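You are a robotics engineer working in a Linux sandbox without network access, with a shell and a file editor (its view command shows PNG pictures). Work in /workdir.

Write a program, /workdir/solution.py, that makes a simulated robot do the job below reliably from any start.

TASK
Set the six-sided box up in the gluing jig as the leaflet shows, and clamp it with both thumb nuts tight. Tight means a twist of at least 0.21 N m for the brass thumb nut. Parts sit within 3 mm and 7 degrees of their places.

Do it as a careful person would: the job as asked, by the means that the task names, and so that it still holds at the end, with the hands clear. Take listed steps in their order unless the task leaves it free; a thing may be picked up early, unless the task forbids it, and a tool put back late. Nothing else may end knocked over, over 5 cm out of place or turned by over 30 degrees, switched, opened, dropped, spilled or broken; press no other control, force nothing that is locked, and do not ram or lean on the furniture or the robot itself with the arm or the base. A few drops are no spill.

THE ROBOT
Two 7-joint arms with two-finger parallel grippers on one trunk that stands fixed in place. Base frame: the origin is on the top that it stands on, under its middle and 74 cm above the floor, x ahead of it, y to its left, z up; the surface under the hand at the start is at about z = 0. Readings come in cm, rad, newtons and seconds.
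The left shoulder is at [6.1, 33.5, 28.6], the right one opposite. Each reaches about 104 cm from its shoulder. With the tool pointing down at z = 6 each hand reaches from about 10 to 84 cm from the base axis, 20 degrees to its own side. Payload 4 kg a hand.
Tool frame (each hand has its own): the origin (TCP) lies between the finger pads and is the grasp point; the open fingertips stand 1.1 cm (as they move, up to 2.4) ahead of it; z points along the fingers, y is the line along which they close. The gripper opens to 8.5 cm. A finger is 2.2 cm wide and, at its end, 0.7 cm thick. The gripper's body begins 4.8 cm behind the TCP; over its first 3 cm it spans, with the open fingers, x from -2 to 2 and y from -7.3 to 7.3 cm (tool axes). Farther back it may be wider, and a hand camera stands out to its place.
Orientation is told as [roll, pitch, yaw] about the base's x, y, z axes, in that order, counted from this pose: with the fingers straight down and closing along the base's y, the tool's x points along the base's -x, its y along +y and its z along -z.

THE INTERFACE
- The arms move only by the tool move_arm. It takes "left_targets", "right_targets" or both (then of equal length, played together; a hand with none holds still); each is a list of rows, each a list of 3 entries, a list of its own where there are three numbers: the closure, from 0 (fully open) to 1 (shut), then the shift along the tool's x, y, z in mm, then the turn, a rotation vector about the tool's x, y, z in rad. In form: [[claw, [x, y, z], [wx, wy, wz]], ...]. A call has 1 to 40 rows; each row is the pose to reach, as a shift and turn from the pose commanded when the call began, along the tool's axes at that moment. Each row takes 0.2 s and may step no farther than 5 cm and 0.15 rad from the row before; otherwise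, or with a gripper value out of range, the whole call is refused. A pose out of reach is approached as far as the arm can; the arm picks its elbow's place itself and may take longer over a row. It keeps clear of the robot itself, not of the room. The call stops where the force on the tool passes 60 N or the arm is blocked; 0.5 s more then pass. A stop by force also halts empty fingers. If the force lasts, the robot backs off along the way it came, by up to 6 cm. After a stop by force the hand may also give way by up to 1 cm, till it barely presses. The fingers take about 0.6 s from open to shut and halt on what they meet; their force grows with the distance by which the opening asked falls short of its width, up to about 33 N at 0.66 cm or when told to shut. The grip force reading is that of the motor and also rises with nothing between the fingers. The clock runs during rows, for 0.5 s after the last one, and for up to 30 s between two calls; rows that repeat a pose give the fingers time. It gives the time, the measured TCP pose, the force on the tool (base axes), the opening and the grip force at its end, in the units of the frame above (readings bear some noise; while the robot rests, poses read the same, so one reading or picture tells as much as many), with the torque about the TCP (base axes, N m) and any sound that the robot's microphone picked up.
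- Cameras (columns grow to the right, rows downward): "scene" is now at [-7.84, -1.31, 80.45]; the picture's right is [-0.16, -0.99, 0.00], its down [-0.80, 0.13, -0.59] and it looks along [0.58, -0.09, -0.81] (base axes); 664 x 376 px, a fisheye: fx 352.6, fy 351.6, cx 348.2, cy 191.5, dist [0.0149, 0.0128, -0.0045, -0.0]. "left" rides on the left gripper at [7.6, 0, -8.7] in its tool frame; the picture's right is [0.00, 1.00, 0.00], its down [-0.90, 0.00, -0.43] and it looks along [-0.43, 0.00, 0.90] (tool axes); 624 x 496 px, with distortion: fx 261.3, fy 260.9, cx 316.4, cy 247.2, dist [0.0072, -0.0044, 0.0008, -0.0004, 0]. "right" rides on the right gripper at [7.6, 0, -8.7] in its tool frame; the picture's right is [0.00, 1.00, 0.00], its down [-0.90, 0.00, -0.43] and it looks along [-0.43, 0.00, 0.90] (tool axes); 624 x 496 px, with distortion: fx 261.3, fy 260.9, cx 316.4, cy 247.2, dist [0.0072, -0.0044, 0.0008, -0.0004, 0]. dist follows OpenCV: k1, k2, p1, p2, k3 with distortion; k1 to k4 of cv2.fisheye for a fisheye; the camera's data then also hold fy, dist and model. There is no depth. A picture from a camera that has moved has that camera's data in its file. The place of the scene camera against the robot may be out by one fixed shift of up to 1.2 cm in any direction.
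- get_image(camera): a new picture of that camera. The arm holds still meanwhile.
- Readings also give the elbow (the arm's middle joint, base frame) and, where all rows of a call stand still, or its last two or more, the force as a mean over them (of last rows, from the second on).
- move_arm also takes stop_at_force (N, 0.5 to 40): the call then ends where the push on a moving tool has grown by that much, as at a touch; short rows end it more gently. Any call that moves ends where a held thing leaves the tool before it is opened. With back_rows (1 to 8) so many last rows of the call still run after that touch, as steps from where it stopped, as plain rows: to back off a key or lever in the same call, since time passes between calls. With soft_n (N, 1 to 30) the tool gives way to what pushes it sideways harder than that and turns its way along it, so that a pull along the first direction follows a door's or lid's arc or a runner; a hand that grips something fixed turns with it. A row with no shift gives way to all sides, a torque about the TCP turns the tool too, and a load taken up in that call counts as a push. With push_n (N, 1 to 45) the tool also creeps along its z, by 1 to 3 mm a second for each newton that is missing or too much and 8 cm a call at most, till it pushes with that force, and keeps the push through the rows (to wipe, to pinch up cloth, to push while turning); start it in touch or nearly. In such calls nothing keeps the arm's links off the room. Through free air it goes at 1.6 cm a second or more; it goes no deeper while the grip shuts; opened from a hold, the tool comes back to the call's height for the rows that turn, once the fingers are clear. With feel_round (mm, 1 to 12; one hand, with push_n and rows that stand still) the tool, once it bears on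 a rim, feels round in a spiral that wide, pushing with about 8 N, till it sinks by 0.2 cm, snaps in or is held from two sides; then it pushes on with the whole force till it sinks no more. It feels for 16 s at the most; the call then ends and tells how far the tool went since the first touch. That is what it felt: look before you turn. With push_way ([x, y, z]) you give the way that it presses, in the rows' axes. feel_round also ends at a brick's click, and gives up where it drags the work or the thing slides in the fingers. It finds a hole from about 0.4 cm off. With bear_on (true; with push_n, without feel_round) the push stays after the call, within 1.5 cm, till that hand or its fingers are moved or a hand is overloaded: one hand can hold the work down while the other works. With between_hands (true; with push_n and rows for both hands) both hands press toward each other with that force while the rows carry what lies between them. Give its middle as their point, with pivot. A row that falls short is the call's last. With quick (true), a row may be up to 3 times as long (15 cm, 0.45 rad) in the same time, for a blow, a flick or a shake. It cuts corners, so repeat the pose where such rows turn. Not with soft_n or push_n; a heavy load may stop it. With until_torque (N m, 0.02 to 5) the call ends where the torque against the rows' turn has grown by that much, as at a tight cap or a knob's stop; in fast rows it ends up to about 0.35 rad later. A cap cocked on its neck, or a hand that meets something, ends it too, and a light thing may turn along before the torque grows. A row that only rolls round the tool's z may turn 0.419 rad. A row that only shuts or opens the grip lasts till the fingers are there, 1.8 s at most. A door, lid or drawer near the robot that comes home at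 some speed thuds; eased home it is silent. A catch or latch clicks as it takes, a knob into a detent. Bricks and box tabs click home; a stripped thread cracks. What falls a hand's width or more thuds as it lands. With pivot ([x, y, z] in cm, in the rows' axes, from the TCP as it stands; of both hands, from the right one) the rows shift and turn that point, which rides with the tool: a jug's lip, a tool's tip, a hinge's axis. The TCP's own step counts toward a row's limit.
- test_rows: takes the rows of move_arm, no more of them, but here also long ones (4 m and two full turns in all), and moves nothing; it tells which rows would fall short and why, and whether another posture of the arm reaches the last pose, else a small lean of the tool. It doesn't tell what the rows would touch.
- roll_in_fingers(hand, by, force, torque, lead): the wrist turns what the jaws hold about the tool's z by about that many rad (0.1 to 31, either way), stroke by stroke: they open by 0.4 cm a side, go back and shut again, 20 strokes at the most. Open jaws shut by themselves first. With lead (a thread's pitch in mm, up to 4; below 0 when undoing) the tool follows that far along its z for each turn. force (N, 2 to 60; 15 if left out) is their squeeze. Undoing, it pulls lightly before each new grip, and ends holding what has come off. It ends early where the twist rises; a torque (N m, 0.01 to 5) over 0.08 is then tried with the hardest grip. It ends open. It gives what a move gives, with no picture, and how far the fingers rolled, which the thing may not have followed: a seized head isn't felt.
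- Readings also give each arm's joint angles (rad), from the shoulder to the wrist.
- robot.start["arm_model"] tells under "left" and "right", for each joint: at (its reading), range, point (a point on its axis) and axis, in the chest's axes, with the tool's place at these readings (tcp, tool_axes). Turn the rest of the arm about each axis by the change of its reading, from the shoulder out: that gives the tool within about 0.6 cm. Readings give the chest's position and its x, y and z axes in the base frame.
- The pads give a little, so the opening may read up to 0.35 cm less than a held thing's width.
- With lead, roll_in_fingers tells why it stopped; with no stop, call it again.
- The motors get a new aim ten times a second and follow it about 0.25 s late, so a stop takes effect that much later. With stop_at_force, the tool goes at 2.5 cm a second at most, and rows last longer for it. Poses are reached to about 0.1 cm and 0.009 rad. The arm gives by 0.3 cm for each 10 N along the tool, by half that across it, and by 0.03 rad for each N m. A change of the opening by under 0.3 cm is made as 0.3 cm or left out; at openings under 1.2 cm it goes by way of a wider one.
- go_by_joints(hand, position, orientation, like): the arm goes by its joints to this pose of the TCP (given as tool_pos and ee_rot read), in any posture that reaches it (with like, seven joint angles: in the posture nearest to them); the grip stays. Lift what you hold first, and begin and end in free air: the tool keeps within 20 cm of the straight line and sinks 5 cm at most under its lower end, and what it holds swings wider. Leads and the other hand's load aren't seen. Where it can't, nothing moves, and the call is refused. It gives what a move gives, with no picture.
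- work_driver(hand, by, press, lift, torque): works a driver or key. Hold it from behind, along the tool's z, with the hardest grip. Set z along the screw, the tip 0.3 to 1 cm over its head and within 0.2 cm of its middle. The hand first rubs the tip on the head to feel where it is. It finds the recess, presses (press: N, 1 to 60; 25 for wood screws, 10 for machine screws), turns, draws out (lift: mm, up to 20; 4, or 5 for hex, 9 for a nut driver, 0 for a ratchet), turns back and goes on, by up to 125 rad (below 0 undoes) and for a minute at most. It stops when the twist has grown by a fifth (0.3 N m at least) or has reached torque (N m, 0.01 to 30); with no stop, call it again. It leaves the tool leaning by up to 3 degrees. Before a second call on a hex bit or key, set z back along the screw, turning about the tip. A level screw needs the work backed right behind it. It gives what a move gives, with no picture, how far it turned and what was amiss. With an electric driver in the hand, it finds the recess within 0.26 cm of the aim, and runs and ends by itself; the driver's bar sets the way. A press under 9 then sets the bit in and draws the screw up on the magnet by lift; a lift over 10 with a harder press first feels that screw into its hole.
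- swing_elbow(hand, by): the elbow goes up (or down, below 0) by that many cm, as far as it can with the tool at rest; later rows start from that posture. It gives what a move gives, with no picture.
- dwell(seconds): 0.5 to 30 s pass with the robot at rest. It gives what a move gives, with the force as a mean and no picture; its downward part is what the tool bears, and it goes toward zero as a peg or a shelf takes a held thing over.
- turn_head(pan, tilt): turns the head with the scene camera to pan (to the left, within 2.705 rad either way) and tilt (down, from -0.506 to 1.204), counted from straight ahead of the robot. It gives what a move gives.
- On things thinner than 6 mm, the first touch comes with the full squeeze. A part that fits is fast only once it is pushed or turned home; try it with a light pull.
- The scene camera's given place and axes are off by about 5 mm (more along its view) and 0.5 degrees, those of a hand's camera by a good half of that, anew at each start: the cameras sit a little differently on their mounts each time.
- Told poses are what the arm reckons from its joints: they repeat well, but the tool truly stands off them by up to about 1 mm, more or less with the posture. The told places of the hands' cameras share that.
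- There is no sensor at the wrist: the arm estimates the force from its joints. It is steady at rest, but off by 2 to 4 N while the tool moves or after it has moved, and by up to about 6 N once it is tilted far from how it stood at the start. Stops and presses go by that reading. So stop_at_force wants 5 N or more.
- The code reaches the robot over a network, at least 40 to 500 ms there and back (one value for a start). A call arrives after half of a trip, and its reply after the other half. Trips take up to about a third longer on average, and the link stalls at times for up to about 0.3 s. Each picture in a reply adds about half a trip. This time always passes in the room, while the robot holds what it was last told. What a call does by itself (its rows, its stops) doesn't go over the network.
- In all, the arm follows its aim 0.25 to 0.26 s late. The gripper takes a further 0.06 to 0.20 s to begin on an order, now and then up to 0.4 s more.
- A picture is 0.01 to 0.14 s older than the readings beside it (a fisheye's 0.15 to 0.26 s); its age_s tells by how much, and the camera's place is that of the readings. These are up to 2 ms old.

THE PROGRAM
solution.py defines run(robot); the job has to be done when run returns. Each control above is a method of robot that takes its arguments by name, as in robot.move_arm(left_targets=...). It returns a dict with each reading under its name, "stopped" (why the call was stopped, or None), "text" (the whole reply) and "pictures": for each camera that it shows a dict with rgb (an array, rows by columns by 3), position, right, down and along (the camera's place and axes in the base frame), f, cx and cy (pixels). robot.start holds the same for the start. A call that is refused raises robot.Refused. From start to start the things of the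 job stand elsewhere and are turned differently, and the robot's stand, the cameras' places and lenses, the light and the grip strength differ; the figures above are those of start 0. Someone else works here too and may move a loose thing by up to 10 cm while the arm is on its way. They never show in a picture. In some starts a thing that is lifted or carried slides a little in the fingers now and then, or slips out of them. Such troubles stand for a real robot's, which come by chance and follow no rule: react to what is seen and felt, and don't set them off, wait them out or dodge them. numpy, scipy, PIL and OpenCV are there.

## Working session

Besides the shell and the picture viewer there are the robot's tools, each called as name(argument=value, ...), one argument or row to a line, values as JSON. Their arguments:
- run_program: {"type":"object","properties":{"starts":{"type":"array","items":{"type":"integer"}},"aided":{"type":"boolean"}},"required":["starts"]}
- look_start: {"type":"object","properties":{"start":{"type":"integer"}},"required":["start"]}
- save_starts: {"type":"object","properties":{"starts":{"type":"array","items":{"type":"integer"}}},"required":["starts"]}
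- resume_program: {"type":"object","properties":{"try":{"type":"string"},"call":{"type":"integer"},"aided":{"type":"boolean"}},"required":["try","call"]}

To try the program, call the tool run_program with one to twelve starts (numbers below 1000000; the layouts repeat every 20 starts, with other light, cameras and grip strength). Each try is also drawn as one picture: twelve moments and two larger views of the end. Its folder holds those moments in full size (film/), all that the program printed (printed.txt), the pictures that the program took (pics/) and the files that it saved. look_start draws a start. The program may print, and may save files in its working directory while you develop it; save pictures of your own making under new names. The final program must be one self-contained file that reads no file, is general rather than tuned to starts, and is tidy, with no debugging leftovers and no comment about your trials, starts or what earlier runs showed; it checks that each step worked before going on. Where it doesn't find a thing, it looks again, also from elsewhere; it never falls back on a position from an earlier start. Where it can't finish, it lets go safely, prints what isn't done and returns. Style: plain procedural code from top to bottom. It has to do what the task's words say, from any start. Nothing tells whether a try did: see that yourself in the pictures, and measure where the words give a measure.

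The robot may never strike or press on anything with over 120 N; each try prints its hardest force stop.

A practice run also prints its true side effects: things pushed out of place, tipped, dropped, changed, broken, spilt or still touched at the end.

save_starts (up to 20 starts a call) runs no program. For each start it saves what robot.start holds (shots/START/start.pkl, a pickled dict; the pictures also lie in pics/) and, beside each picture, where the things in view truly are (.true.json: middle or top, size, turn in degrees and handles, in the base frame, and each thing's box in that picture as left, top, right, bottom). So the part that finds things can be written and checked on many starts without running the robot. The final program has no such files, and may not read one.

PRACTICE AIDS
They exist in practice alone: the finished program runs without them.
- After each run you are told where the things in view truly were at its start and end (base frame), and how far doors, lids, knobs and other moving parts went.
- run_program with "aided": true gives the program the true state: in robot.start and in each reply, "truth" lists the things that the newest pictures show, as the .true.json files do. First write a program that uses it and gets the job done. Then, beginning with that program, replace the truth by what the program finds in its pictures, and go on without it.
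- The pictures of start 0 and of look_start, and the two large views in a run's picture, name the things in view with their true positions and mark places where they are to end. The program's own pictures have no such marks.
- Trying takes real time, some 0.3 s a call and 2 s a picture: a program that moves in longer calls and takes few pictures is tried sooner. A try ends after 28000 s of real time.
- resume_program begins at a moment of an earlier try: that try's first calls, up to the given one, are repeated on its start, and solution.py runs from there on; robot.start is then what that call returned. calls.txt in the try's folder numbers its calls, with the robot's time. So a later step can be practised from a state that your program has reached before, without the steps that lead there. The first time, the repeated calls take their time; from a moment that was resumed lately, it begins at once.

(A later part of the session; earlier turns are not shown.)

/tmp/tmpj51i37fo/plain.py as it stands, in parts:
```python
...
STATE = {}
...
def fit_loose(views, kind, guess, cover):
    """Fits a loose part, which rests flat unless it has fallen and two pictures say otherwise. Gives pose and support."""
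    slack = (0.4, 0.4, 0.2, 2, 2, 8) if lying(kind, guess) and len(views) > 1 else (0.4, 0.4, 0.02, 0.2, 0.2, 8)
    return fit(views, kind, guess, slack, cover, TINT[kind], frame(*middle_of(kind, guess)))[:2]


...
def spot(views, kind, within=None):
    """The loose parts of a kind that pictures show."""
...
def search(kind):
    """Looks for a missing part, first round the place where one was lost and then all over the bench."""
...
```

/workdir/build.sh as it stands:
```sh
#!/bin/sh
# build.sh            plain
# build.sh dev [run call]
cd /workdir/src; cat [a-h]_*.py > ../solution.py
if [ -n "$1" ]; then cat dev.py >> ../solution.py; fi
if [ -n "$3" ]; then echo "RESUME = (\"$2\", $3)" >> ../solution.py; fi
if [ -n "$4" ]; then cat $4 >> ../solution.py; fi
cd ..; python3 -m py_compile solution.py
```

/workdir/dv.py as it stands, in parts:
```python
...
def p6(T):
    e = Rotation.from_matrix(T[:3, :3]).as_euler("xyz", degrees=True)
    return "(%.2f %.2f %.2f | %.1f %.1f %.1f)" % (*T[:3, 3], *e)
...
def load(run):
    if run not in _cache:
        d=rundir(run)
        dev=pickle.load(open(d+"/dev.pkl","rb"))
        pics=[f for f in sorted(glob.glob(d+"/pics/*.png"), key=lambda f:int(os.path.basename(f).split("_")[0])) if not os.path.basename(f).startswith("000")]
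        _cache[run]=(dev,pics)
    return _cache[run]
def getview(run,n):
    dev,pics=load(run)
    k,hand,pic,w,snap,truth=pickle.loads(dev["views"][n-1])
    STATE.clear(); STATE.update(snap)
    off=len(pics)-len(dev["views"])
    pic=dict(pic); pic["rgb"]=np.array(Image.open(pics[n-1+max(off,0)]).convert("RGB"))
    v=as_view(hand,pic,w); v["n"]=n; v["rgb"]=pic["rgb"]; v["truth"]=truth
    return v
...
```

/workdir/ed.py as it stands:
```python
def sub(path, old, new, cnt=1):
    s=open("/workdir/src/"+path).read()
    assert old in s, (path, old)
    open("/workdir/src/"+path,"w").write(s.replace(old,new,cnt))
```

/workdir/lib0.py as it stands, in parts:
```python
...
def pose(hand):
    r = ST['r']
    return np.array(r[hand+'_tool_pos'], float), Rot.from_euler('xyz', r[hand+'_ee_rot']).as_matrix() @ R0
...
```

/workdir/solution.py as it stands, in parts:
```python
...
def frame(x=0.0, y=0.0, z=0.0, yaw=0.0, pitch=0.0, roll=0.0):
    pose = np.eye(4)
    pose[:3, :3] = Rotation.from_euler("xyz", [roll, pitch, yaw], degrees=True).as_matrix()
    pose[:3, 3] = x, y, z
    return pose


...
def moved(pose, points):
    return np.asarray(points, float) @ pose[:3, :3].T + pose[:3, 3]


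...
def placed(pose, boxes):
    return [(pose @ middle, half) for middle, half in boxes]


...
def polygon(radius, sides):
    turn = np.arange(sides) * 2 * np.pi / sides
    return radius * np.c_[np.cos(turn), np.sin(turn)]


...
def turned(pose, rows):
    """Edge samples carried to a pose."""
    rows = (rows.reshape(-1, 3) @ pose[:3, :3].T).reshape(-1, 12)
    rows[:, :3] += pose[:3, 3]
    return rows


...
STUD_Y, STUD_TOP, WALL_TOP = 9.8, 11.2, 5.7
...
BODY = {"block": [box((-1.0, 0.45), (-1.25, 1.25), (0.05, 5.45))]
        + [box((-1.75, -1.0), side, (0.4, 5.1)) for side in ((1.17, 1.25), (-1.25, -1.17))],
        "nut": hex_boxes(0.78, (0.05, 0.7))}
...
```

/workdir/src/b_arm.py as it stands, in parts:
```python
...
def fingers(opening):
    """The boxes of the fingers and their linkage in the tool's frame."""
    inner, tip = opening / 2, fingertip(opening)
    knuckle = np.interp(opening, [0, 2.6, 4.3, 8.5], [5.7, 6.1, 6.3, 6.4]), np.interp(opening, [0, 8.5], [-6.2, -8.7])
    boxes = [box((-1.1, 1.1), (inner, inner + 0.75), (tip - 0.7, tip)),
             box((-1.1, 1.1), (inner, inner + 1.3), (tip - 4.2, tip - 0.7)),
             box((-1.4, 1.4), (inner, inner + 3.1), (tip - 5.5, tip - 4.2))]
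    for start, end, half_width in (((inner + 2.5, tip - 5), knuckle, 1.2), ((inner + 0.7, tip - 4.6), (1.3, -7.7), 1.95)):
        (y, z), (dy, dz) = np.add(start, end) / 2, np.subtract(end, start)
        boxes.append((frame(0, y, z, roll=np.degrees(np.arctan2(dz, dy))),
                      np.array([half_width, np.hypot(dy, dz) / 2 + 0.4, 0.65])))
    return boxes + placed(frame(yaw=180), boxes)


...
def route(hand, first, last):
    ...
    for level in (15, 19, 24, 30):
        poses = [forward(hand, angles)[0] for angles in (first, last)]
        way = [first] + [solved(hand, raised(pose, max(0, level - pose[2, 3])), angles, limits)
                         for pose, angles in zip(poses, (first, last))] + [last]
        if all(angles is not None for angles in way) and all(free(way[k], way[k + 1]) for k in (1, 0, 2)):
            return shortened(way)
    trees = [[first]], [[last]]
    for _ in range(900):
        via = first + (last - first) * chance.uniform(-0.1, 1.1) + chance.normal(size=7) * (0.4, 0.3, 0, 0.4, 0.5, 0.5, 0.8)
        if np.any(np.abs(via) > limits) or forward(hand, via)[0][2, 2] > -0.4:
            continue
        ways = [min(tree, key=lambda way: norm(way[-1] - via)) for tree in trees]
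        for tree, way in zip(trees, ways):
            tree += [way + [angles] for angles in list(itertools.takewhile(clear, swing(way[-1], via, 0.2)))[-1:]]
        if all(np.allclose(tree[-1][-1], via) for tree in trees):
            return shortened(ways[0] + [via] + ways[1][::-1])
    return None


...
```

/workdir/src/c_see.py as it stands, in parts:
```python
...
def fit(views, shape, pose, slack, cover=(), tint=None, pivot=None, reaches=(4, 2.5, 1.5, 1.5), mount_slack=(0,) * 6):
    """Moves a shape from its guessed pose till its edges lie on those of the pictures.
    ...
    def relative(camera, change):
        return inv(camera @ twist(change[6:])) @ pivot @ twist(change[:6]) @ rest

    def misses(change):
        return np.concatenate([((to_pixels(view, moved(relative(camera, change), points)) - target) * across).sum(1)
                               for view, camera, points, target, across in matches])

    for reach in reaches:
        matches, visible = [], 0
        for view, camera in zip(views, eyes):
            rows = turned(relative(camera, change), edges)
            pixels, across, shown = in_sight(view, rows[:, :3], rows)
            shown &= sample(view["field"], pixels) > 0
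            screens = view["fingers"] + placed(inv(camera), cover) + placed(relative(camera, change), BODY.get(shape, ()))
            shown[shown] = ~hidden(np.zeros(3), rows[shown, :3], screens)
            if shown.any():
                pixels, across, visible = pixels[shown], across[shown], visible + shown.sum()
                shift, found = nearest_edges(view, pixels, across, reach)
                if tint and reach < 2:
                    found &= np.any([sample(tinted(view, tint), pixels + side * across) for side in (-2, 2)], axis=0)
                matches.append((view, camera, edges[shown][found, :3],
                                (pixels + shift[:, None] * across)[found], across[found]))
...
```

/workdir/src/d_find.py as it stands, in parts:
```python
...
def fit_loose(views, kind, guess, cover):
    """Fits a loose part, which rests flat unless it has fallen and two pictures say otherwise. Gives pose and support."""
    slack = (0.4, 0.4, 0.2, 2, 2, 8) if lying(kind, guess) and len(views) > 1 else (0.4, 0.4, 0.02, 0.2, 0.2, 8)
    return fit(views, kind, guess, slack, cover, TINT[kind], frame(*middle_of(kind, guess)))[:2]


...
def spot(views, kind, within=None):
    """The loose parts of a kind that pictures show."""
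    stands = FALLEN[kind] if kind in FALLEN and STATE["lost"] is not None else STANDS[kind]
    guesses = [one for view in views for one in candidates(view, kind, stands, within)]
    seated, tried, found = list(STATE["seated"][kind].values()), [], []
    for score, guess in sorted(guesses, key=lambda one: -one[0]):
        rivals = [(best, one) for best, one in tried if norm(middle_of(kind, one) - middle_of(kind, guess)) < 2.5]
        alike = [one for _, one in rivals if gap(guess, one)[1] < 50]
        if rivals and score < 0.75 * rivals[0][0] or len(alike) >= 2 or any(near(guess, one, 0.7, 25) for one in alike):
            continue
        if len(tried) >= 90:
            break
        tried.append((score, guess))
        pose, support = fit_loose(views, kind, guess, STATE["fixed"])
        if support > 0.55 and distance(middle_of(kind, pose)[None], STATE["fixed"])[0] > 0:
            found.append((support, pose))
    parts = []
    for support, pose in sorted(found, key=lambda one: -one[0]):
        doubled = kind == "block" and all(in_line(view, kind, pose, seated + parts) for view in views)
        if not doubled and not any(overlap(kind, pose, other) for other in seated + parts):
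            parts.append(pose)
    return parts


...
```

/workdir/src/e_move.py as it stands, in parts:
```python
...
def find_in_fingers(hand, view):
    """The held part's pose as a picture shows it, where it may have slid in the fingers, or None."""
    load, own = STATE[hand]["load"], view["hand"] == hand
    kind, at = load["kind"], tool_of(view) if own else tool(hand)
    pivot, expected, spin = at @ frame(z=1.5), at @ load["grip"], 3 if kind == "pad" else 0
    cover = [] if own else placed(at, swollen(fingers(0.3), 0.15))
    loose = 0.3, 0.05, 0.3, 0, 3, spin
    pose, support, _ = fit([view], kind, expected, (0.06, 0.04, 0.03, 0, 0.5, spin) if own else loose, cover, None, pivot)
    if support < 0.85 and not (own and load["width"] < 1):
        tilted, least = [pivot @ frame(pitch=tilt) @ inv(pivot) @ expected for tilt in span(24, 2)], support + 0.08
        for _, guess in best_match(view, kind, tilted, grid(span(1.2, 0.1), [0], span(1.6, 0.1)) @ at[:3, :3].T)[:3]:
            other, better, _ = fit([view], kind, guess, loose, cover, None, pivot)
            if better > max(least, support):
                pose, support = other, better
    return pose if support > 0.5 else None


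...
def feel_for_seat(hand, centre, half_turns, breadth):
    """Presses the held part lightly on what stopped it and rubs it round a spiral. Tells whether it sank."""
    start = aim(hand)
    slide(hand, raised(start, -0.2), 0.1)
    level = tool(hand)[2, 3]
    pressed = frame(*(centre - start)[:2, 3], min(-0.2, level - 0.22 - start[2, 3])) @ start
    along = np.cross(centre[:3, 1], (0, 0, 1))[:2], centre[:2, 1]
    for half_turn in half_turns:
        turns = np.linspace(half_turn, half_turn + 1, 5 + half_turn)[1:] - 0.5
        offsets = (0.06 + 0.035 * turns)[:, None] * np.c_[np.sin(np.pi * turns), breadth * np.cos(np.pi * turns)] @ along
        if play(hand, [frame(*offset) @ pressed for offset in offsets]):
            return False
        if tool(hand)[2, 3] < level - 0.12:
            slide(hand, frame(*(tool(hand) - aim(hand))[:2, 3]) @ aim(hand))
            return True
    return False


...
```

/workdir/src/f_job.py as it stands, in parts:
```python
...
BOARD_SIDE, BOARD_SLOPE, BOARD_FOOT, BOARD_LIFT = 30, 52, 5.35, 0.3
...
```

```bash
cd /workdir && cat src/f_job.py src/dev.py
```

```text
# ---------------------------------------------------------------- the leaflet's steps

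# How far above its seat a part begins to enter it.
ENTRY = {"wall": 1.4, "block": 3.4, "pad": 0.7, "bar": 2.3, "nut": 0.3}
LEAD, THREAD_START, TIGHT = 0.125, 0.8, 0.42
BOARD_SIDE, BOARD_SLOPE, BOARD_FOOT, BOARD_LIFT = 30, 52, 5.35, 0.3
SHOWN_AT = {"wall": 17.5, "board": 23}


def make_room(kind):
    """Parks the hand that is not at work; for a thin part, it goes where its camera sees over the jig from the side."""
    hand = OTHER[HAND[kind]]
    pose = sighting(hand, (0, 0, 15), 32, (90, 100, 110), (-30,), 38) if kind in SHOWN_AT else None
    if pose is None:
        park(hand)
    elif gap(tool(hand), pose)[0] > 1:
        park(HAND[kind])
        set_opening(hand, 8.5)
        travel(hand, pose)


def check_seat(view, kind, seat, within=0.42):
    """The part's pose if the picture shows it in its seat, else None."""
    slack = (0.2, 0.2, within * 0.4, 2, 2, 0 if kind == "nut" else 4)
    pose, support, _ = fit([view], kind, seat, slack, obstacles(without=seat), TINT[kind])
    off = norm(middle_of(kind, pose) - middle_of(kind, seat)), gap(pose, seat)[1]
    return pose if support > 0.5 and off[0] < within and off[1] < 6 else None


def confirm(kind, number, seat):
    """Looks from up to three places whether a part sits in its seat, and notes it if it does."""
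    hand, facing, found = HAND[kind], heading_of(seat[:, 1]), None
    set_opening(hand, 8.5)
    if kind not in SHOWN_AT:
        found = check_seat(look(hand), kind, seat)
    poses = [sighting(hand, middle_of(kind, seat), 23, facing + turn + np.array([0, 15, -15]), (-10, 5), 25)
             for turn in (0, 180, 40, 220)]
    for pose in sorted((pose for pose in poses if pose is not None), key=lambda pose: gap(tool(hand), pose)[1])[:3]:
        if found is None and travel(hand, pose):
            found = check_seat(look(hand), kind, seat)
    if found is not None:
        STATE["seated"][kind][number] = found
    return found is not None


def fetch(kind, goals):
    """Gets a loose part into the hand with a grip that suits one of the goals. Gives that goal, or None."""
    for _ in range(6):
        empty_hands()
        if missing(kind) > 0:
            search(kind)
        make_room(kind)
        move = plan(HAND[kind], STATE["loose"][kind], goals, GRIPS[kind])
        if move and pick(HAND[kind], kind, move["part"], move["grip"]):
            return move["goal"]
        if move is None:
            park(HAND[kind])
            if kind in SHIFTING_GRIPS:
                move = plan_shift(HAND[kind], kind, goals) or plan_shift(OTHER[HAND[kind]], kind, goals)
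            if move is None:
                STATE["loose"][kind] = []
                return None
            if pick(move["hand"], kind, move["part"], move["grip"]):
                set_down(move["hand"], move["goal"])
    return None


def hover_over(hand, goal, height):
    """Brings the held part over its goal and measures the grip. Gives where the jig shows from there, or None.

    The hand's own camera sees a thin part edge-on, so that is first held up with its face to the other camera.
    """
    kind, angles = STATE[hand]["load"]["kind"], posture(hand, holding(hand, goal))
    if kind in SHOWN_AT:
        poses = [tool_at(0, 0, SHOWN_AT[kind], heading) for heading in (0, 180)]
        if travel(hand, poses[with_wrist_at(hand, poses, 0 if angles is None else angles[6])]):
            measure_grip(hand, look(OTHER[hand]))
    if not travel(hand, holding(hand, raised(goal, height))):
        return None
    view = look(hand)
    measure_grip(hand, view)
    return jig_in(view)


def insert(hand, goal):
    """Measures the grip over the seat and lowers the held part in, several times if need be. Tells whether it is in."""
    kind = STATE[hand]["load"]["kind"]
    in_ring = kind in ("wall", "block")
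    outward = 0.45 * goal[:2, 3] / norm(goal[:2, 3]) if in_ring else np.zeros(2)
    for _ in range(3):
        jig = hover_over(hand, frame(*outward) @ goal, HOVER if in_ring else 5)
        if jig is None:
            return False
        if lower_into(hand, jig @ goal, outward, ENTRY[kind]) and (kind != "nut" or start_thread(hand)):
            return True
        slide(hand, raised(aim(hand), max(ENTRY[kind] + 2 - short_of(hand, goal), 1)), 0.7)
        if not still_held(hand):
            return False
    return False


def set_part(kind, number):
    """One try at bringing a loose part to a seat, where it is gripped again if it sits badly. Tells whether it sits."""
    hand, seat = HAND[kind], SEATS[kind][number]
    goal = fetch(kind, [seat @ turn for turn in SYMMETRIES[kind]])
    for _ in range(3):
        if goal is None or not insert(hand, goal):
            break
        pose, load = aim(hand), STATE[hand]["load"]
        let_go(hand)
        if confirm(kind, number, goal):
            return True
        STATE["lost"] = seat[:3, 3]
        if not (travel(hand, raised(pose, HOVER)) and take_hold(hand, pose, load)):
            break
    return False


def with_wrist_at(hand, poses, angle):
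    """Of several poses of the tool, the one that the last joint takes nearest to an angle."""
    postures = [posture(hand, pose) for pose in poses]
    return int(np.argmin([99 if angles is None else abs(angles[6] - angle) for angles in postures]))


def start_thread(hand):
    """Turns the held nut onto its thread under a light push. Tells whether it then stands a light pull."""
    start = aim(hand) @ STATE[hand]["load"]["grip"]
    turns = np.linspace(0, min(4.5, joints(hand)[6] + 2.4), 36)[1:]
    play(hand, [holding(hand, raised(start, -LEAD * turn / (2 * np.pi)) @ frame(yaw=-np.degrees(turn)))
                for turn in turns])
    here, level = aim(hand), tool(hand)[2, 3]
    if not touched(play(hand, line(here, raised(here, 0.9), 0.08), stop_at_force=7)) or tool(hand)[2, 3] > level + 0.45:
        return False
    slide(hand, raised(here, 0.1), 0.2)
    return True


def set_nut(number):
    """One try at starting a loose nut on its stud. Tells whether it is on the thread."""
    hand, seat = HAND["nut"], raised(SEATS["nut"][number], THREAD_START)
    if fetch("nut", [seat @ turn for turn in SYMMETRIES["nut"]]) is None:
        return False
    goals = [seat @ frame(yaw=yaw) for yaw in range(0, 360, 30)]
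    if not insert(hand, goals[with_wrist_at(hand, [holding(hand, goal) for goal in goals], 2)]):
        return False
    let_go(hand, 5)
    STATE["lost"] = seat[:3, 3]
    return confirm("nut", number, seat)


def tighten(number):
    """Rolls a nut down its stud till the twist has risen twice running. Tells whether it is then tight on the bar."""
    hand, seat, grip = HAND["nut"], SEATS["nut"][number], GRIPS["nut"][0]
    poses = [seat @ frame(yaw=yaw) @ grip["tool"] for yaw in range(0, 360, 30)]
    pose, rises = poses[with_wrist_at(hand, poses, 1.2)], 0
    for _ in range(8):
        if not travel(hand, raised(pose, 5)):
            return False
        set_opening(hand, 8.5)
        found = check_seat(look(hand), "nut", STATE["seated"]["nut"][number], 0.6)
        if found is None:
            return False
        STATE["seated"]["nut"][number] = frame(*seat[:2, 3], found[2, 3])
        height = found[2, 3] - seat[2, 3]
        if rises >= 2:
            return height < 0.3
        set_opening(hand, grip["width"] + SPARE)
        if slide(hand, frame(*(found - seat)[:2, 3], max(height, 0.05)) @ pose, 0.5, stop_at_force=10):
            return False
        while rises < 2 and "twist" in (
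                command("roll_in_fingers", hand=hand, by=14, force=15, torque=TIGHT, lead=10 * LEAD) or ""):
            rises += 1
        STATE[hand]["aim"] = None
        set_opening(hand, grip["width"] + SPARE)
        slide(hand, raised(aim(hand), 4))
    return False


def lay_board():
    """Stands the board aslant on the far wall and lowers it like a lid on the lower finger."""
    hand = HAND["board"]
    start = frame(yaw=BOARD_SIDE) @ frame(-BOARD_FOOT, 0, WALL_TOP + BOARD_LIFT, pitch=-BOARD_SLOPE) @ frame(5.3, yaw=90)
    goal = fetch("board", [start @ turn for turn in SYMMETRIES["board"]])
    for _ in range(3):
        jig = None if goal is None else hover_over(hand, goal, 5)
        if jig is None:
            return False
        side = jig @ frame(yaw=BOARD_SIDE)
        wedged = holding(hand, jig @ goal)
        inside = frame(*side[:3, 0] * 0.6) @ wedged
        if not (slide(hand, raised(inside, 1.5), 0.5, stop_at_force=10) or slide(hand, inside, 0.2, stop_at_force=7)):
            slide(hand, wedged, 0.08, stop_at_force=7)
            break
        slide(hand, raised(aim(hand), 3), 0.7)
    else:
        return False
    STATE[hand]["load"], opening = None, 2.4
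    set_opening(hand, opening)
    pose, poses = aim(hand), []
    for share in np.linspace(0, 1, 36):
        slope = np.radians(np.interp(share, [0, 1], [BOARD_SLOPE - 6, 4.5]))
        edge = moved(side, (10.6 * np.cos(slope) - 5.2 - 0.13 * share, 0, WALL_TOP + 10.6 * np.sin(slope)))
        rest = (0, -np.sign(pose[2, 1]) * opening / 2, fingertip(opening) - 1.7 + 1.4 * share)
        poses.append(frame(*edge - moved(pose, rest)) @ pose)
    play(hand, line(pose, poses[0], 0.3) + poses, stop_at_force=10)
    slide(hand, frame(*side[:3, 0] * 1.5) @ aim(hand), 0.2)
    slide(hand, raised(aim(hand), HOVER))
    return True


def find_board(hand):
    """The pose of the board on the box, where it may lie askew on the blocks, or None."""
    views = []
    set_opening(hand, 8.5)
    for heading in (300, 180, 60, 240):
        pose = sighting(hand, (0, 0, 6), 23, heading + np.array([0, 20, -20]), (-10, 5), 25)
        if len(views) < 2 and travel(hand, pose):
            views.append(look(hand))
    guesses = [frame(yaw=way) @ frame(off, 0, z, pitch=-tilt) @ frame(yaw=turn - way) for way in range(0, 360, 30)
               for off, z, tilt in ((0.25, 6.1, 7), (0.9, 6.3, 17), (0.9, 6.7, 0)) for turn in (0, -10, 10, -20, 20)]
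    shifts = grid(span(0.6, 0.15), span(0.6, 0.15))
    guesses = SEATS["board"] + [pose for view in views for _, pose in best_match(view, "board", guesses, shifts)[:4]]
    pose, support, _ = max((fit(views, "board", guess, (0.3, 0.3, 0.3, 4, 4, 5), obstacles()) for guess in guesses),
                           key=lambda one: one[1])
    return pose if support > 0.6 else None


def nudge_board(hand, board, force):
    """Presses two fingertips on the board's raised side and rubs it to the middle, where it drops between the blocks."""
    way = heading_of(board[:2, 3] / 6 - board[:2, 2])
    point = board[:3, 3] + moved(frame(yaw=way), (3.4, 0, 0))
    height = board[2, 3] + 0.3 + 3.4 * norm(board[:2, 2])
    poses = [tool_at(*point[:2], height + fingertip(2.5), way + turn) for turn in (0, 180)]
    pose = poses[with_wrist_at(hand, poses, joints(hand)[6])]
    set_opening(hand, 2.5)
    if not travel(hand, raised(pose, 2)):
        return
    slide(hand, raised(pose, WALL_TOP - height), 0.15, stop_at_force=6)
    start = aim(hand)
    home = inv(frame(*board[:2, 3], yaw=(heading_of(board[:, 0]) + 30) % 60 - 30)) @ start
    round_it = [frame(*offset) @ home for offset in 0.22 * moved(frame(yaw=way + 180), np.c_[polygon(1, 16), [0] * 16])]
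    play(hand, [start] * 3 + line(start, round_it[0], 0.1, 1) + round_it + [home] * 2, push_n=force)
    STATE[hand]["aim"] = None
    slide(hand, raised(aim(hand), 4))


def set_board():
    """One try at bringing the board to its seat on the walls. Tells whether it lies flat there."""
    hand, seat = HAND["board"], SEATS["board"][0]
    if not lay_board():
        return False
    for force in (7, 14, 20, 26, 26):
        board = find_board(hand)
        if board is None:
            break
        if near(board, seat, 0.3, 3):
            STATE["seated"]["board"][0] = seat
            return True
        nudge_board(hand, board, force)
    return False


def set_up():
    """Finds the jig, calibrates both cameras on it and finds the parts. Tells whether the jig was found."""
    for hand in OTHER:
        pose = tool_at(32, 36 if hand == "left" else -36, 33, 180)
        jump(hand, pose, posture(hand, pose))
    jig = find_jig("left")
    if jig is None:
        return False
    for hand in OTHER:
        STATE[hand]["jig"] = jig
    STATE["fixed"] = JIG_BOXES + ROOM_BOXES + placed(frame(16), LEAFLET_BOXES)
    if not (calibrate("left") and park("left") and calibrate("right")):
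        return False
    STATE["fixed"] = JIG_BOXES + ROOM_BOXES + find_leaflet("right")
    for hand in ("right", "left"):
        survey(hand, [kind for kind in SEATS if HAND[kind] == hand])
    return True


def work():
    """Does the leaflet's steps in their order. Tells which one could not be done, or None."""
    if not set_up():
        return "finding the jig"
    for kind in SEATS:
        for number in range(len(SEATS[kind])):
            tries = (set_board() if kind == "board" else set_nut(number) if kind == "nut" else set_part(kind, number)
                     for _ in range(4))
            if not any(tries):
                return f"setting {kind} {number + 1} in its place"
    for number in (0, 1, 0):
        if not (tighten(number) or tighten(number)):
            return f"tightening nut {number + 1}"
    return None


def run(robot):
    begin(robot)
    undone = work()
    empty_hands()
    for hand in OTHER:
        park(hand)
    print(f"Not done: {undone} and the steps after it." if undone else "The box is set up and both nuts are tight.")


# ---- dev only
import pickle, time, os
np.set_printoptions(precision=2, suppress=True, linewidth=200)
DEV = {"calls": 0, "log": [], "npic": 0, "t0": time.process_time(), "truth": {}}
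def _p6(T):
    e = Rotation.from_matrix(T[:3, :3]).as_euler("xyz", degrees=True)
    return "(%.2f %.2f %.2f | %.1f %.1f %.1f)" % (*T[:3, 3], *e)
def _say(*a):
    with open("log.txt", "a") as f: print("[%d %.0fs]" % (DEV["calls"], STATE["reading"]["time"]), *a, file=f)
def _snap():
    return {k: v for k, v in STATE.items() if k != "robot"}
def _wrap(name, show):
    inner = globals()[name]
    def outer(*a, **k):
        out = inner(*a, **k)
        text = show(out, *a, **k)
        if text: _say(name, text)
        return out
    globals()[name] = outer
def _truth(r):
    for t in r.get("truth") or []:
        pass
    if r.get("truth"): DEV["truth"] = r["truth"]
_command = command
def command(control, **arguments):
    out = _command(control, **arguments)
    if not (out or "").startswith("refused"): DEV["calls"] += 1
    r = STATE["reading"]
    h = arguments.get("hand") or ("left" if "left_targets" in arguments else "right")
    DEV["log"].append((DEV["calls"], control, {k: v for k, v in arguments.items() if "targets" not in k}, r["time"], h, _p6(tool(h)), r[h + "_force"], r[h + "_width"], np.round(r[h + "_joint angles"], 2).tolist(), out))
    extra = [l for l in r["text"].split("\n") if l != out and not l.startswith(("time", "left_", "right_", "chest", "head", "left joints", "right joints", "truth"))]
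    if out or extra: _say(control, h, _p6(tool(h)), r[h + "_force"], r[h + "_ft_torque"], r[h + "_width"], (out or "").replace("stopped in ", "").replace("the force on the tool changed by as much as was asked", "touch")[:60], extra or "")
    return out
def look(hand):
    r = STATE["robot"].get_image(camera=hand)
    DEV["calls"] += 1; DEV["npic"] += 1
    _truth(r)
    v = as_view(hand, r["pictures"][hand], reading(hand, "width"))
    v["n"] = DEV["npic"]
    for h in OTHER:
        if STATE[h]["load"] and r.get("truth"):
            k = STATE[h]["load"]["kind"]
            at = STATE[h]["jig"] @ tool(h) @ STATE[h]["load"]["grip"]
            mid = middle_of(k, at)
            t = min(r["truth"], key=lambda t: norm(np.array(t["centre"]) - mid))
            _say("TRUE held", t["name"], "off in part axes", (np.array(t["centre"]) - mid) @ at[:3, :3], "tilt", t["tilt"], "yaw", t["yaw"], "believed", _p6(at))
    pic = {k: x for k, x in r["pictures"][hand].items() if k != "rgb"}
    DEV.setdefault("views", []).append(pickle.dumps((v["n"], hand, pic, reading(hand, "width"), _snap(), r.get("truth"))))
    return v
_fit = fit
def fit(views, edges, pose, *a, **k):
    out = _fit(views, edges, pose, *a, **k)
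    DEV["last"] = (views[0].get("n"), out[1], out[0], pose)
    return out
def _last(): return "pic %s support %.2f at %s" % (DEV["last"][0], DEV["last"][1], _p6(DEV["last"][2]))
_wrap("find_jig", lambda o, h: _last())
_wrap("fit_jig", lambda o, v, g: _last())
_wrap("creep", lambda o, h, *a: "%s %s" % (o, joints(h)))
_wrap("find_leaflet", lambda o, h: _last())
_wrap("calibrate", lambda o, h: "%s %s %s jig %s mount %s" % (h, o, _last(), _p6(STATE[h]["jig"]), _p6(STATE[h]["mount_error"])))
_wrap("spot", lambda o, v, kind, *a: "pic %s %s %s" % (v[-1].get("n"), kind, " ".join(_p6(p) for p in o)) if o else "")
_wrap("plan_shift", lambda o, h, kind, *a: "%s %s cost %.1f goal %s" % (kind, o["hand"], o["cost"], _p6(o["goal"])) if o else kind + " NONE")
_wrap("work", lambda o: "RESULT %s" % o)
_wrap("feel_for_seat", lambda o, h, c, *a: "%s at %s" % (o, (inv(c) @ tool(h))[:3, 3]))
_wrap("insert", lambda o, h, g: "%s" % o)
_wrap("set_down", lambda o, h, g: "%s" % o)
_wrap("tighten", lambda o, n: "%s" % o)
_wrap("look_again", lambda o, v, kind, part: "%s %s -> %s moved %.2f %.1f" % (kind, _last(), _p6(o), *gap(part, o)) if o is not None else "NONE " + _last())
_wrap("pick", lambda o, h, kind, part, grip: "%s %s %s width %.2f part %s grip %s" % (h, kind, o, reading(h, "width"), _p6(part), _p6(grip["tool"] @ DOWN)))
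_wrap("travel", lambda o, h, p: "" if o or p is None else "FAILED %s to %s" % (h, _p6(p)))
_wrap("lower_into", lambda o, h, goal, *a: "%s off %s force %s" % (o, _p6(inv(goal) @ tool(h) @ STATE[h]["load"]["grip"]), reading(h, "force")))
_wrap("start_thread", lambda o, h: "%s %s %s" % (o, _p6(tool(h)), reading(h, "force")))
_wrap("check_seat", lambda o, v, kind, seat, *a: "%s %s %s off %s" % (kind, o is not None, _last(), _p6(inv(seat) @ DEV["last"][2])))
_measure = measure_grip
def measure_grip(hand, view):
    before = STATE[hand]["load"]["grip"]
    out = _measure(hand, view)
    _say("measure_grip", view["hand"], out, "pic", view.get("n"), "support %.2f" % DEV["last"][1], "change in part frame", _p6(inv(before) @ STATE[hand]["load"]["grip"]))
    return out
def _trueboard():
    t = [t for t in DEV["truth"] or [] if t["name"].startswith("six")]
    return "TRUE %s %s %s" % (moved(inv(STATE["left"]["jig"]), t[0]["centre"]), t[0]["tilt"], t[0]["yaw"]) if t else ""
_wrap("find_board", lambda o, h: "%s %s" % (_p6(o) if o is not None else None, _trueboard()))
_wrap("nudge_board", lambda o, h, *b: "%s" % (DEV["log"][-2][5:7],))
_wrap("jig_in", lambda o, v: _last())
def _marked(name):
    inner = globals()[name]
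    def outer(*a):
        DEV.setdefault("marks", {})[DEV["calls"]] = pickle.dumps(_snap())
        _say("MARK", name, *[x for x in a if isinstance(x, (str, int))])
        return inner(*a)
    globals()[name] = outer
for _n in ("set_part", "set_nut", "set_board", "tighten", "search"): _marked(_n)
RESUME = None
def _resume(robot):
    import glob
    marks = pickle.load(open("/workdir/runs/%s/dev.pkl" % RESUME[0], "rb"))["marks"]
    STATE.clear(); STATE.update(pickle.loads(marks[RESUME[1]]), robot=robot)
    DEV["calls"] = RESUME[1]
    for h in OTHER: STATE[h].setdefault("barred", [])
_run = run
def run(robot):
    global begin, set_up
    if RESUME:
        begin, set_up = _resume, lambda: True
    try:
        _run(robot)
    finally:
        _say("cpu %.0f" % (time.process_time() - DEV["t0"]))
        pickle.dump({k: DEV.get(k) for k in ("log", "views", "marks")}, open("dev.pkl", "wb"))
def from_view(robot, run, n):
    import glob
    dev = pickle.load(open(glob.glob("/workdir/runs/%03d_*/dev.pkl" % run)[0], "rb"))
    STATE.clear(); STATE.update(pickle.loads(dev["views"][n-1])[4], robot=robot)
def _dump():
    pickle.dump({k: DEV.get(k) for k in ("log", "views", "marks")}, open("dev.pkl", "wb"))
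for _n, _k in (("set_part", None), ("set_nut", "nut"), ("set_board", "board")):
    def _skipping(inner, fixed):
        def outer(*a):
            kind = fixed or a[0]; number = a[-1] if a else 0
            return number in STATE["seated"][kind] or inner(*a)
        return outer
    globals()[_n] = _skipping(globals()[_n], _k)
```

```bash
cd /workdir && cat dv.py ed.py; cat v/after.txt | cut -c1-600; nproc
```

```text
import pickle, glob, sys, os, json
import numpy as np, cv2
from PIL import Image
import importlib.util
src = "".join(open(f).read() for f in sorted(glob.glob("/workdir/src/[a-h]_*.py")))
import tempfile; _d=tempfile.mkdtemp(); open(_d+"/plain.py","w").write(src)
sys.path.insert(0,_d)
import plain as S
from plain import *
np.set_printoptions(precision=2, suppress=True, linewidth=200)
def p6(T):
    e = Rotation.from_matrix(T[:3, :3]).as_euler("xyz", degrees=True)
    return "(%.2f %.2f %.2f | %.1f %.1f %.1f)" % (*T[:3, 3], *e)
def P(x,y,z,r,p,w): return frame(x,y,z,w,p,r)
_cache={}
def rundir(run):
    return sorted(glob.glob("/workdir/runs/%03d_*"%run))[0] if isinstance(run,int) else run
def load(run):
    if run not in _cache:
        d=rundir(run)
        dev=pickle.load(open(d+"/dev.pkl","rb"))
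        pics=[f for f in sorted(glob.glob(d+"/pics/*.png"), key=lambda f:int(os.path.basename(f).split("_")[0])) if not os.path.basename(f).startswith("000")]
        _cache[run]=(dev,pics)
    return _cache[run]
def getview(run,n):
    dev,pics=load(run)
    k,hand,pic,w,snap,truth=pickle.loads(dev["views"][n-1])
    STATE.clear(); STATE.update(snap)
    off=len(pics)-len(dev["views"])
    pic=dict(pic); pic["rgb"]=np.array(Image.open(pics[n-1+max(off,0)]).convert("RGB"))
    v=as_view(hand,pic,w); v["n"]=n; v["rgb"]=pic["rgb"]; v["truth"]=truth
    return v
def draw(v,items,scale=3,crop=None,pad=40,raw=False):
    """items: (edges or kind, pose, colour)"""
    im=cv2.resize(v["rgb"],None,fx=scale,fy=scale,interpolation=cv2.INTER_CUBIC)
    allp=[]
    for e,pose,c in items:
        e=EDGES[e] if isinstance(e,str) else e
        rows=turned(inv(eye(v))@pose,e)
        px,ac,shown=in_sight(v,rows[:,:3],rows); shown&=~hidden(np.zeros(3),rows[:,:3],v["fingers"])
        allp.append(px)
        if not raw:
            for p in px[shown]:
                cv2.circle(im,(int((p[0]+.5)*scale),int((p[1]+.5)*scale)),1,c,-1)
    if crop is None and allp:
        a=np.vstack(allp); lo=np.maximum(a.min(0)-pad,0); hi=np.minimum(a.max(0)+pad,v["rgb"].shape[1::-1])
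        crop=(*lo,*hi)
    if crop is not None and crop!="all":
        x0,y0,x1,y1=[int(c*scale) for c in crop]; im=im[y0:y1,x0:x1]
    im=np.ascontiguousarray(im)
    cv2.putText(im,str(v["n"]),(4,16),0,0.6,(255,255,0),2)
    return im
def sheet(ims,cols=3,name="/workdir/v/a.png"):
    h=max(i.shape[0] for i in ims); w=max(i.shape[1] for i in ims)
    rows=(len(ims)+cols-1)//cols
    out=np.zeros((rows*h,min(cols,len(ims))*w,3),np.uint8)
    for k,i in enumerate(ims):
        out[k//cols*h:k//cols*h+i.shape[0],k%cols*w:k%cols*w+i.shape[1]]=i
    Image.fromarray(out).save(name)
G,R,B=(0,255,0),(255,0,255),(0,200,255)
def getmark(run,call):
    dev,_=load(run); STATE.clear(); STATE.update(pickle.loads(dev["marks"][call]))
def setlog(run,call):
    """put the arms as they stood after a call"""
    dev,_=load(run); r=STATE["reading"]=dict(STATE["reading"])
    for c,control,args,t,h,pose,force,w,j,out in dev["log"]:
        if c<=call:
            T=P(*[float(x) for x in pose.strip("()").replace("|","").split()]); told=STATE[h]["jig"]@T
            r[h+'_tool_pos']=told[:3,3]; r[h+'_ee_rot']=Rotation.from_matrix((told@DOWN)[:3,:3]).as_euler('xyz'); r[h+'_joint angles']=j; r[h+"_width"]=w; STATE[h]['aim']=None
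def sub(path, old, new, cnt=1):
    s=open("/workdir/src/"+path).read()
    assert old in s, (path, old)
    open("/workdir/src/"+path,"w").write(s.replace(old,new,cnt))
032_start45  13:[][] 14:[BAD(-17.12 -43.58 -0.00 | -0.0 0.0 -4.1) ok][BAD(-17.12 -43.58 -0.00 | -0.0 0.0 -4.1) ok] 15:[BAD(-17.07 -43.57 -0.00 | 0.0 0.0 -7.9) ok][BAD(-17.07 -43.57 -0.00 | 0.0 0.0 -7.9) ok] 5s
032_start58  13:[ok][ok] 14:[ok BAD(-22.42 -24.09 -0.00 | 0.0 -0.0 -8.1)][ok BAD(-22.42 -24.09 -0.00 | 0.0 -0.0 -8.1)] 15:[BAD(-22.46 -24.05 -0.00 | 0.0 -0.0 -3.8)][BAD(-22.46 -24.05 -0.00 | 0.0 -0.0 -3.8)] 7s
032_start59  13:[BAD(-2.68 -40.81 -0.00 | 0.0 -0.0 -5.3)][BAD(-2.68 -40.81 -0.00 | 0.0 -0.0 -5.3)] 14:[ok][ok] 15:[BAD(-2.69 -40.75 -0.00 | 0.0 -0.0 6.4) ok][BAD(-2.69 -40.75 -0.00 | 0.0 -0.0 6.4) ok] 5s
032_start60  13:[ok BAD(2.69 -16.77 -0.00 | 0.0 -0.0 7.1)][ok BAD(2.69 -16.77 -0.00 | 0.0 -0.0 7.1)] 14:[ok BAD(2.67 -16.75 -0.00 | 0.0 -0.0 3.6)][ok BAD(2.67 -16.75 -0.00 | 0.0 -0.0 3.6)] 15:[BAD(2.65 -16.76 -0.00 | -0.0 0.0 -2.0) ok][BAD(2.65 -16.76 -0.00 | -0.0 0.0 -2.0) ok] 5s
032_start61  13:[ok BAD(-18.36 -12.42 0.00 | 0.0 -0.0 4.1)][ok BAD(-18.36 -12.42 -0.00 | 0.0 -0.0 -2.0) BAD(10.15 32.94 0.65 | -0.0 46.5 86.6)(0.7)] 14:[BAD(-18.36 -12.30 -0.00 | 0.0 -0.0 3.1) ok][BAD(-18.36 -12.30 -0.00 | 0.0 -0.0 3.1) ok BAD(-1.42 3.01 2.66 | -180.0 90.0 -1.5)(-0.0) BAD(0.35 -4.28 1.46 | -1.0 90.0 -84.2)(0.0)] 15:[ok][ok BAD(-2.84 3.71 0.65 | 0.0 46.5 151.8)(0.7)] 17s
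032_start62  13:[BAD(2.64 -20.41 -0.00 | -0.0 -0.0 -3.3) ok][BAD(2.64 -20.41 -0.00 | -0.0 -0.0 -3.3) ok BAD(8.15 35.78 0.65 | 0.0 46.6 123.3)(0.7) BAD(6.07 34.35 0.65 | 0.0 46.6 124.9)(0.7) BAD(12.75 33.67 1.46 | -3.5 90.0 1.7)(0.0)] 14:[BAD(2.64 -20.43 -0.00 | 0.0 0.0 -2.5) ok][BAD(2.64 -20.43 -0.00 | 0.0 0.0 -2.5) ok] 15:[ok BAD(2.60 -20.38 -0.00 | -0.0 0.0 1.3)][ok BAD(2.60 -20.38 -0.00 | -0.0 0.0 1.3)] 12s
032_start63  13:[ok BAD(-8.27 -46.44 -0.00 | -0.0 0.0 3.3)][ok BAD(-8.27 -46.44 -0.00 | -0.0 0.0 3.3)] 14:[ok BAD(-8.24 -46.47 -0.00 | -0.0 0.0 3.5)][ok BAD(-8.24 -46.47 -0.00 | -0.0 0.0 3.5)] 15:[BAD(-8.22 -46.42 -0.00 | -0.0 0.0 4.8) ok][BAD(-8.22 -46.42 -0.00 | -0.0 0.0 4.8) ok] 5s
032_start64  13:[ok][ok] 14:[BAD(-9.42 -30.07 -0.00 | -0.0 -0.0 -0.4)][BAD(-9.42 -30.07 -0.00 | -0.0 -0.0 -0.4)] 15:[ok BAD(-9.34 -30.17 -0.00 | 0.0 0.0 4.3)][ok BAD(-9.34 -30.17 -0.00 | 0.0 0.0 4.3)] 16:[BAD(-9.40 -30.10 0.00 | 0.0 0.0 -1.2)][BAD(-9.40 -30.10 0.00 | 0.0 0.0 -1.2)] 17:[BAD(-9.35 -30.24 -0.00 | 0.0 0.0 -2.8) ok][BAD(-9.35 -30.24 -0.00 | 0.0 0.0 -2.8) ok] 9s
032_start66  13:[BAD(-3.01 -24.94 -0.00 | 0.0 -0.0 1.2) ok][BAD(-3.01 -24.94 -0.00 | 0.0 -0.0 1.2) BAD(1.91 -50.07 1.46 | -177.4 90.0 -101.1)(-0.0)] 14:[BAD(-3.00 -25.04 -0.00 | -0.0 -0.0 -3.5) ok][BAD(-3.00 -25.04 -0.00 | -0.0 -0.0 -3.5) ok] 15:[ok BAD(-2.92 -25.04 -0.00 | 0.0 0.0 2.9)][ok BAD(-2.92 -25.04 -0.00 | 0.0 0.0 2.9)] 17s
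032_start67  13:[ok][ok] 14:[ok BAD(-10.17 -32.31 -0.00 | 0.0 0.0 -6.5)][ok BAD(-10.17 -32.31 -0.00 | 0.0 0.0 -6.5)] 15:[ok BAD(-10.28 -32.25 0.00 | 0.0 0.0 1.2)][ok BAD(-10.28 -32.25 0.00 | 0.0 0.0 1.2)] 16:[BAD(-10.19 -32.32 -0.00 | 0.0 0.0 -0.2)][BAD(-10.19 -32.32 -0.00 | 0.0 0.0 -0.2)] 17:[BAD(-10.30 -32.25 -0.00 | 0.0 -0.0 -2.6) ok][BAD(-10.30 -32.25 -0.00 | 0.0 -0.0 -2.6) ok] 18:[ok BAD(-10.27 -32.31 -0.00 | 0.0 -0.0 1.4)][ok BAD(-10.27 -32.31 -0.00 | 0.0 -0.0 1.4)] 12s
032_start69  13:[ok BAD(4.31 -47.11 -0.00 | -0.0 0.0 3.9)][ok BAD(4.31 -47.11 -0.00 | -0.0 0.0 3.9)] 14:[ok BAD(4.28 -47.05 0.00 | -0.0 0.0 1.7)][ok BAD(4.28 -47.05 0.00 | -0.0 0.0 1.7) BAD(-1.16 2.97 2.66 | 180.0 90.0 0.0)(-0.0)] 10s
032_start76  13:[BAD(8.20 -16.44 -0.00 | -0.0 -0.0 3.6)][BAD(8.20 -16.44 -0.00 | -0.0 -0.0 3.6)] 14:[ok BAD(8.19 -16.46 -0.00 | -0.0 -0.0 6.7)][BAD(9.28 -16.06 0.65 | 0.0 46.5 -160.1)(0.7) ok] 15:[ok BAD(8.23 -16.42 -0.00 | 0.0 0.0 -0.1)][ok BAD(8.23 -16.42 -0.00 | 0.0 0.0 -0.1)] 6s
2
```

```bash
cd /workdir && cat > y2.py <<'E'
from dv import *
import re,warnings,time; warnings.simplefilter("ignore")
for run,ns in (("runs/032_start61",(13,14,15)),("runs/032_start62",(13,)),("runs/032_start66",(13,)),("runs/032_start69",(14,)),("runs/032_start76",(14,))):
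    dev,_=load(run)
    first=min(int(re.search(r"look_again \w+ pic (\d+)",l)[1]) for l in open(run+"/log.txt") if "look_again" in l)
    for n in ns:
        v=getview(run,n)
        STATE["fixed"]=pickle.loads(dev["views"][first])[4]["fixed"]
        STATE["lost"]=np.zeros(3)
        print(run,n,[(p6(p),round(fit_loose([v],"nut",p,STATE["fixed"])[1],2)) for p in spot([v],"nut")])
E
python3 y2.py; grep -n "spot\|look_again" runs/033*/log.txt | cut -c1-220
```

```text
runs/032_start61 13 [('(4.66 -36.26 -0.00 | 0.0 -0.0 -6.8)', np.float64(0.94)), ('(-18.36 -12.42 -0.00 | 0.0 -0.0 -2.0)', np.float64(0.85)), ('(10.15 32.94 0.65 | -0.0 46.5 86.6)', np.float64(0.38))]
runs/032_start61 14 [('(-18.36 -12.30 -0.00 | 0.0 -0.0 3.1)', np.float64(0.89)), ('(4.64 -36.18 -0.00 | -0.0 0.0 -2.2)', np.float64(0.8)), ('(-1.42 3.01 2.66 | -180.0 90.0 -1.5)', np.float64(0.63)), ('(0.35 -4.28 1.46 | -1.0 90.0 -84.2)', np.float64(0.53))]
runs/032_start61 15 [('(4.67 -36.24 -0.00 | -0.0 -0.0 -2.3)', np.float64(0.88)), ('(-2.84 3.71 0.65 | 0.0 46.5 151.8)', np.float64(0.5))]
runs/032_start62 13 [('(2.64 -20.41 -0.00 | -0.0 -0.0 -3.3)', np.float64(0.91)), ('(1.27 -33.41 -0.00 | 0.0 -0.0 7.1)', np.float64(0.98)), ('(8.15 35.78 0.65 | 0.0 46.6 123.3)', np.float64(0.69)), ('(6.07 34.35 0.65 | 0.0 46.6 124.9)', np.float64(0.53)), ('(12.75 33.67 1.46 | -3.5 90.0 1.7)', np.float64(0.41))]
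runs/032_start66 13 [('(-3.01 -24.94 -0.00 | 0.0 -0.0 1.2)', np.float64(1.0)), ('(1.91 -50.07 1.46 | -177.4 90.0 -101.1)', np.float64(0.9))]
runs/032_start69 14 [('(-5.74 -44.60 0.00 | -0.0 0.0 -1.7)', np.float64(0.89)), ('(4.28 -47.05 0.00 | -0.0 0.0 1.7)', np.float64(0.91)), ('(-1.16 2.97 2.66 | 180.0 90.0 0.0)', np.float64(0.63))]
runs/032_start76 14 [('(9.28 -16.06 0.65 | 0.0 46.5 -160.1)', np.float64(0.85)), ('(-12.60 -29.28 -0.00 | -0.0 -0.0 5.1)', np.float64(0.9))]
3:[503 1124s] spot pic 2 nut (-20.85 -23.32 1.72 | 179.6 -0.4 -179.2)
5:[508 1162s] look_again nut pic 3 support 0.38 at (-20.88 -23.31 -0.03 | 0.4 0.4 5.2) -> (-20.88 -23.34 1.65 | -179.3 -0.2 179.3) moved 0.08 1.9
12:[527 1214s] look_again nut pic 6 support 0.49 at (13.30 -37.96 1.57 | 2.1 -88.8 -60.6) -> (11.73 -36.14 1.57 | -170.0 88.3 130.3) moved 0.32 1.7
18:[544 1250s] look_again nut pic 9 support 0.19 at (8.46 -40.67 1.70 | -180.0 -0.0 122.1) -> (8.45 -40.71 0.00 | -0.0 -0.0 -58.4) moved 0.84 1.6
43:[612 1388s] look_again nut pic 14 support 0.32 at (8.12 -41.06 1.71 | -180.0 0.0 119.0) -> (8.34 -40.89 0.00 | -0.0 -0.0 -57.1) moved 0.21 1.3
```

```bash
cd /workdir && python3 - <<'E'
from ed import sub
sub("d_find.py",'''        pose, support = fit_loose(views, kind, guess, STATE["fixed"])
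''','''        pose, support = fit_loose(views, kind, guess, STATE["fixed"])
        if kind == "nut" and abs(pose[2, 2]) < 0.9:
            support -= 0.2 / len(views)         # a nut seldom comes to rest on its rim
''')
E
python3 y2.py; ./build.sh; awk 'length>120{print FILENAME":"FNR": "length}' src/[a-f]_*.py; python3 -m pyflakes solution.py 2>&1 | head; python3 - <<'E'
import re
s=open('/workdir/solution.py').read()
for n in re.findall(r'^def (\w+)',s,re.M)+re.findall(r'\b([A-Z][A-Z_]+)\b',s):
    if len(re.findall(r'\b'+n+r'\b',s))<2: print("once",n)
E
```

```text
runs/032_start61 13 [('(4.66 -36.26 -0.00 | 0.0 -0.0 -6.8)', np.float64(0.94)), ('(-18.36 -12.42 -0.00 | 0.0 -0.0 -2.0)', np.float64(0.85))]
runs/032_start61 14 [('(-18.36 -12.30 -0.00 | 0.0 -0.0 3.1)', np.float64(0.89)), ('(4.64 -36.18 -0.00 | -0.0 0.0 -2.2)', np.float64(0.8))]
runs/032_start61 15 [('(4.67 -36.24 -0.00 | -0.0 -0.0 -2.3)', np.float64(0.88))]
runs/032_start62 13 [('(2.64 -20.41 -0.00 | -0.0 -0.0 -3.3)', np.float64(0.91)), ('(1.27 -33.41 -0.00 | 0.0 -0.0 7.1)', np.float64(0.98))]
runs/032_start66 13 [('(-3.01 -24.94 -0.00 | 0.0 -0.0 1.2)', np.float64(1.0)), ('(1.91 -50.07 1.46 | -177.4 90.0 -101.1)', np.float64(0.9))]
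runs/032_start69 14 [('(-5.74 -44.60 0.00 | -0.0 0.0 -1.7)', np.float64(0.89)), ('(4.28 -47.05 0.00 | -0.0 0.0 1.7)', np.float64(0.91))]
runs/032_start76 14 [('(-12.60 -29.28 -0.00 | -0.0 -0.0 5.1)', np.float64(0.9)), ('(8.19 -16.46 -0.00 | -0.0 -0.0 6.7)', np.float64(0.82))]
src/b_arm.py:139: 122
src/b_arm.py:281: 124
src/c_see.py:111: 122
src/d_find.py:47: 122
src/e_move.py:200: 122
src/e_move.py:259: 121
src/f_job.py:184: 121
src/f_job.py:231: 121
python3.13: No module named pyflakes
once run
once INTER_LINEAR
once MORPH_CLOSE
```

```bash
cd /workdir && python3 - <<'E'
from ed import sub
sub("b_arm.py",'''    for start, end, half_width in (((inner + 2.5, tip - 5), knuckle, 1.2), ((inner + 0.7, tip - 4.6), (1.3, -7.7), 1.95)):
''','''    links = ((inner + 2.5, tip - 5), knuckle, 1.2), ((inner + 0.7, tip - 4.6), (1.3, -7.7), 1.95)
    for start, end, half_width in links:
''')
sub("b_arm.py",'''        via = first + (last - first) * chance.uniform(-0.1, 1.1) + chance.normal(size=7) * (0.4, 0.3, 0, 0.4, 0.5, 0.5, 0.8)
''','''        via = first + (last - first) * chance.uniform(-0.1, 1.1)
        via += chance.normal(size=7) * (0.4, 0.3, 0, 0.4, 0.5, 0.5, 0.8)
''')
sub("c_see.py",'''            rows = turned(relative(camera, change), edges)
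''','''            seen_at = relative(camera, change)
            rows = turned(seen_at, edges)
''')
sub("c_see.py",'''placed(relative(camera, change), BODY.get(shape, ()))''','''placed(seen_at, BODY.get(shape, ()))''')
sub("d_find.py",'''"""Fits a loose part, which rests flat unless it has fallen and two pictures say otherwise. Gives pose and support."""''',
 '''"""Fits a loose part, which rests flat unless two pictures of a fallen one differ. Gives its pose and support."""''')
sub("e_move.py",'''    loose = 0.3, 0.05, 0.3, 0, 3, spin
    pose, support, _ = fit([view], kind, expected, (0.06, 0.04, 0.03, 0, 0.5, spin) if own else loose, cover, None, pivot)
''','''    firm, loose = (0.06, 0.04, 0.03, 0, 0.5, spin), (0.3, 0.05, 0.3, 0, 3, spin)
    pose, support, _ = fit([view], kind, expected, firm if own else loose, cover, None, pivot)
''')
sub("e_move.py",'''        offsets = (0.06 + 0.035 * turns)[:, None] * np.c_[np.sin(np.pi * turns), breadth * np.cos(np.pi * turns)] @ along
''','''        round_it = np.c_[np.sin(np.pi * turns), breadth * np.cos(np.pi * turns)]
        offsets = (0.06 + 0.035 * turns)[:, None] * round_it @ along
''')
sub("f_job.py",'''    start = frame(yaw=BOARD_SIDE) @ frame(-BOARD_FOOT, 0, WALL_TOP + BOARD_LIFT, pitch=-BOARD_SLOPE) @ frame(5.3, yaw=90)
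''','''    foot = frame(yaw=BOARD_SIDE) @ frame(-BOARD_FOOT, 0, WALL_TOP + BOARD_LIFT, pitch=-BOARD_SLOPE)
    start = foot @ frame(5.3, yaw=90)
''')
sub("f_job.py",'''    round_it = [frame(*offset) @ home for offset in 0.22 * moved(frame(yaw=way + 180), np.c_[polygon(1, 16), [0] * 16])]
''','''    offsets = moved(frame(yaw=way + 180), np.c_[polygon(0.22, 16), np.zeros(16)])
    round_it = [frame(*offset) @ home for offset in offsets]
''')
sub("d_find.py",'''"""Fits a loose part, which rests flat unless two pictures of a fallen one differ. Gives its pose and support."""''',
 '''"""Fits a loose part and gives its pose and support. Only a fallen one, seen twice, may come out tilted."""''')
E
./build.sh; awk 'length>120{print FILENAME":"FNR": "length}' src/[a-f]_*.py; wc solution.py; tail -12 solution.py; cp -r src src_v6; df -h /workdir | tail -1
```

```text
src/f_job.py:232: 121
 1621  9907 76190 solution.py
        if not (tighten(number) or tighten(number)):
            return f"tightening nut {number + 1}"
    return None


def run(robot):
    begin(robot)
    undone = work()
    empty_hands()
    for hand in OTHER:
        park(hand)
    print(f"Not done: {undone} and the steps after it." if undone else "The box is set up and both nuts are tight.")
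/dev/vda        252G  2.3G   79G   3% /
```

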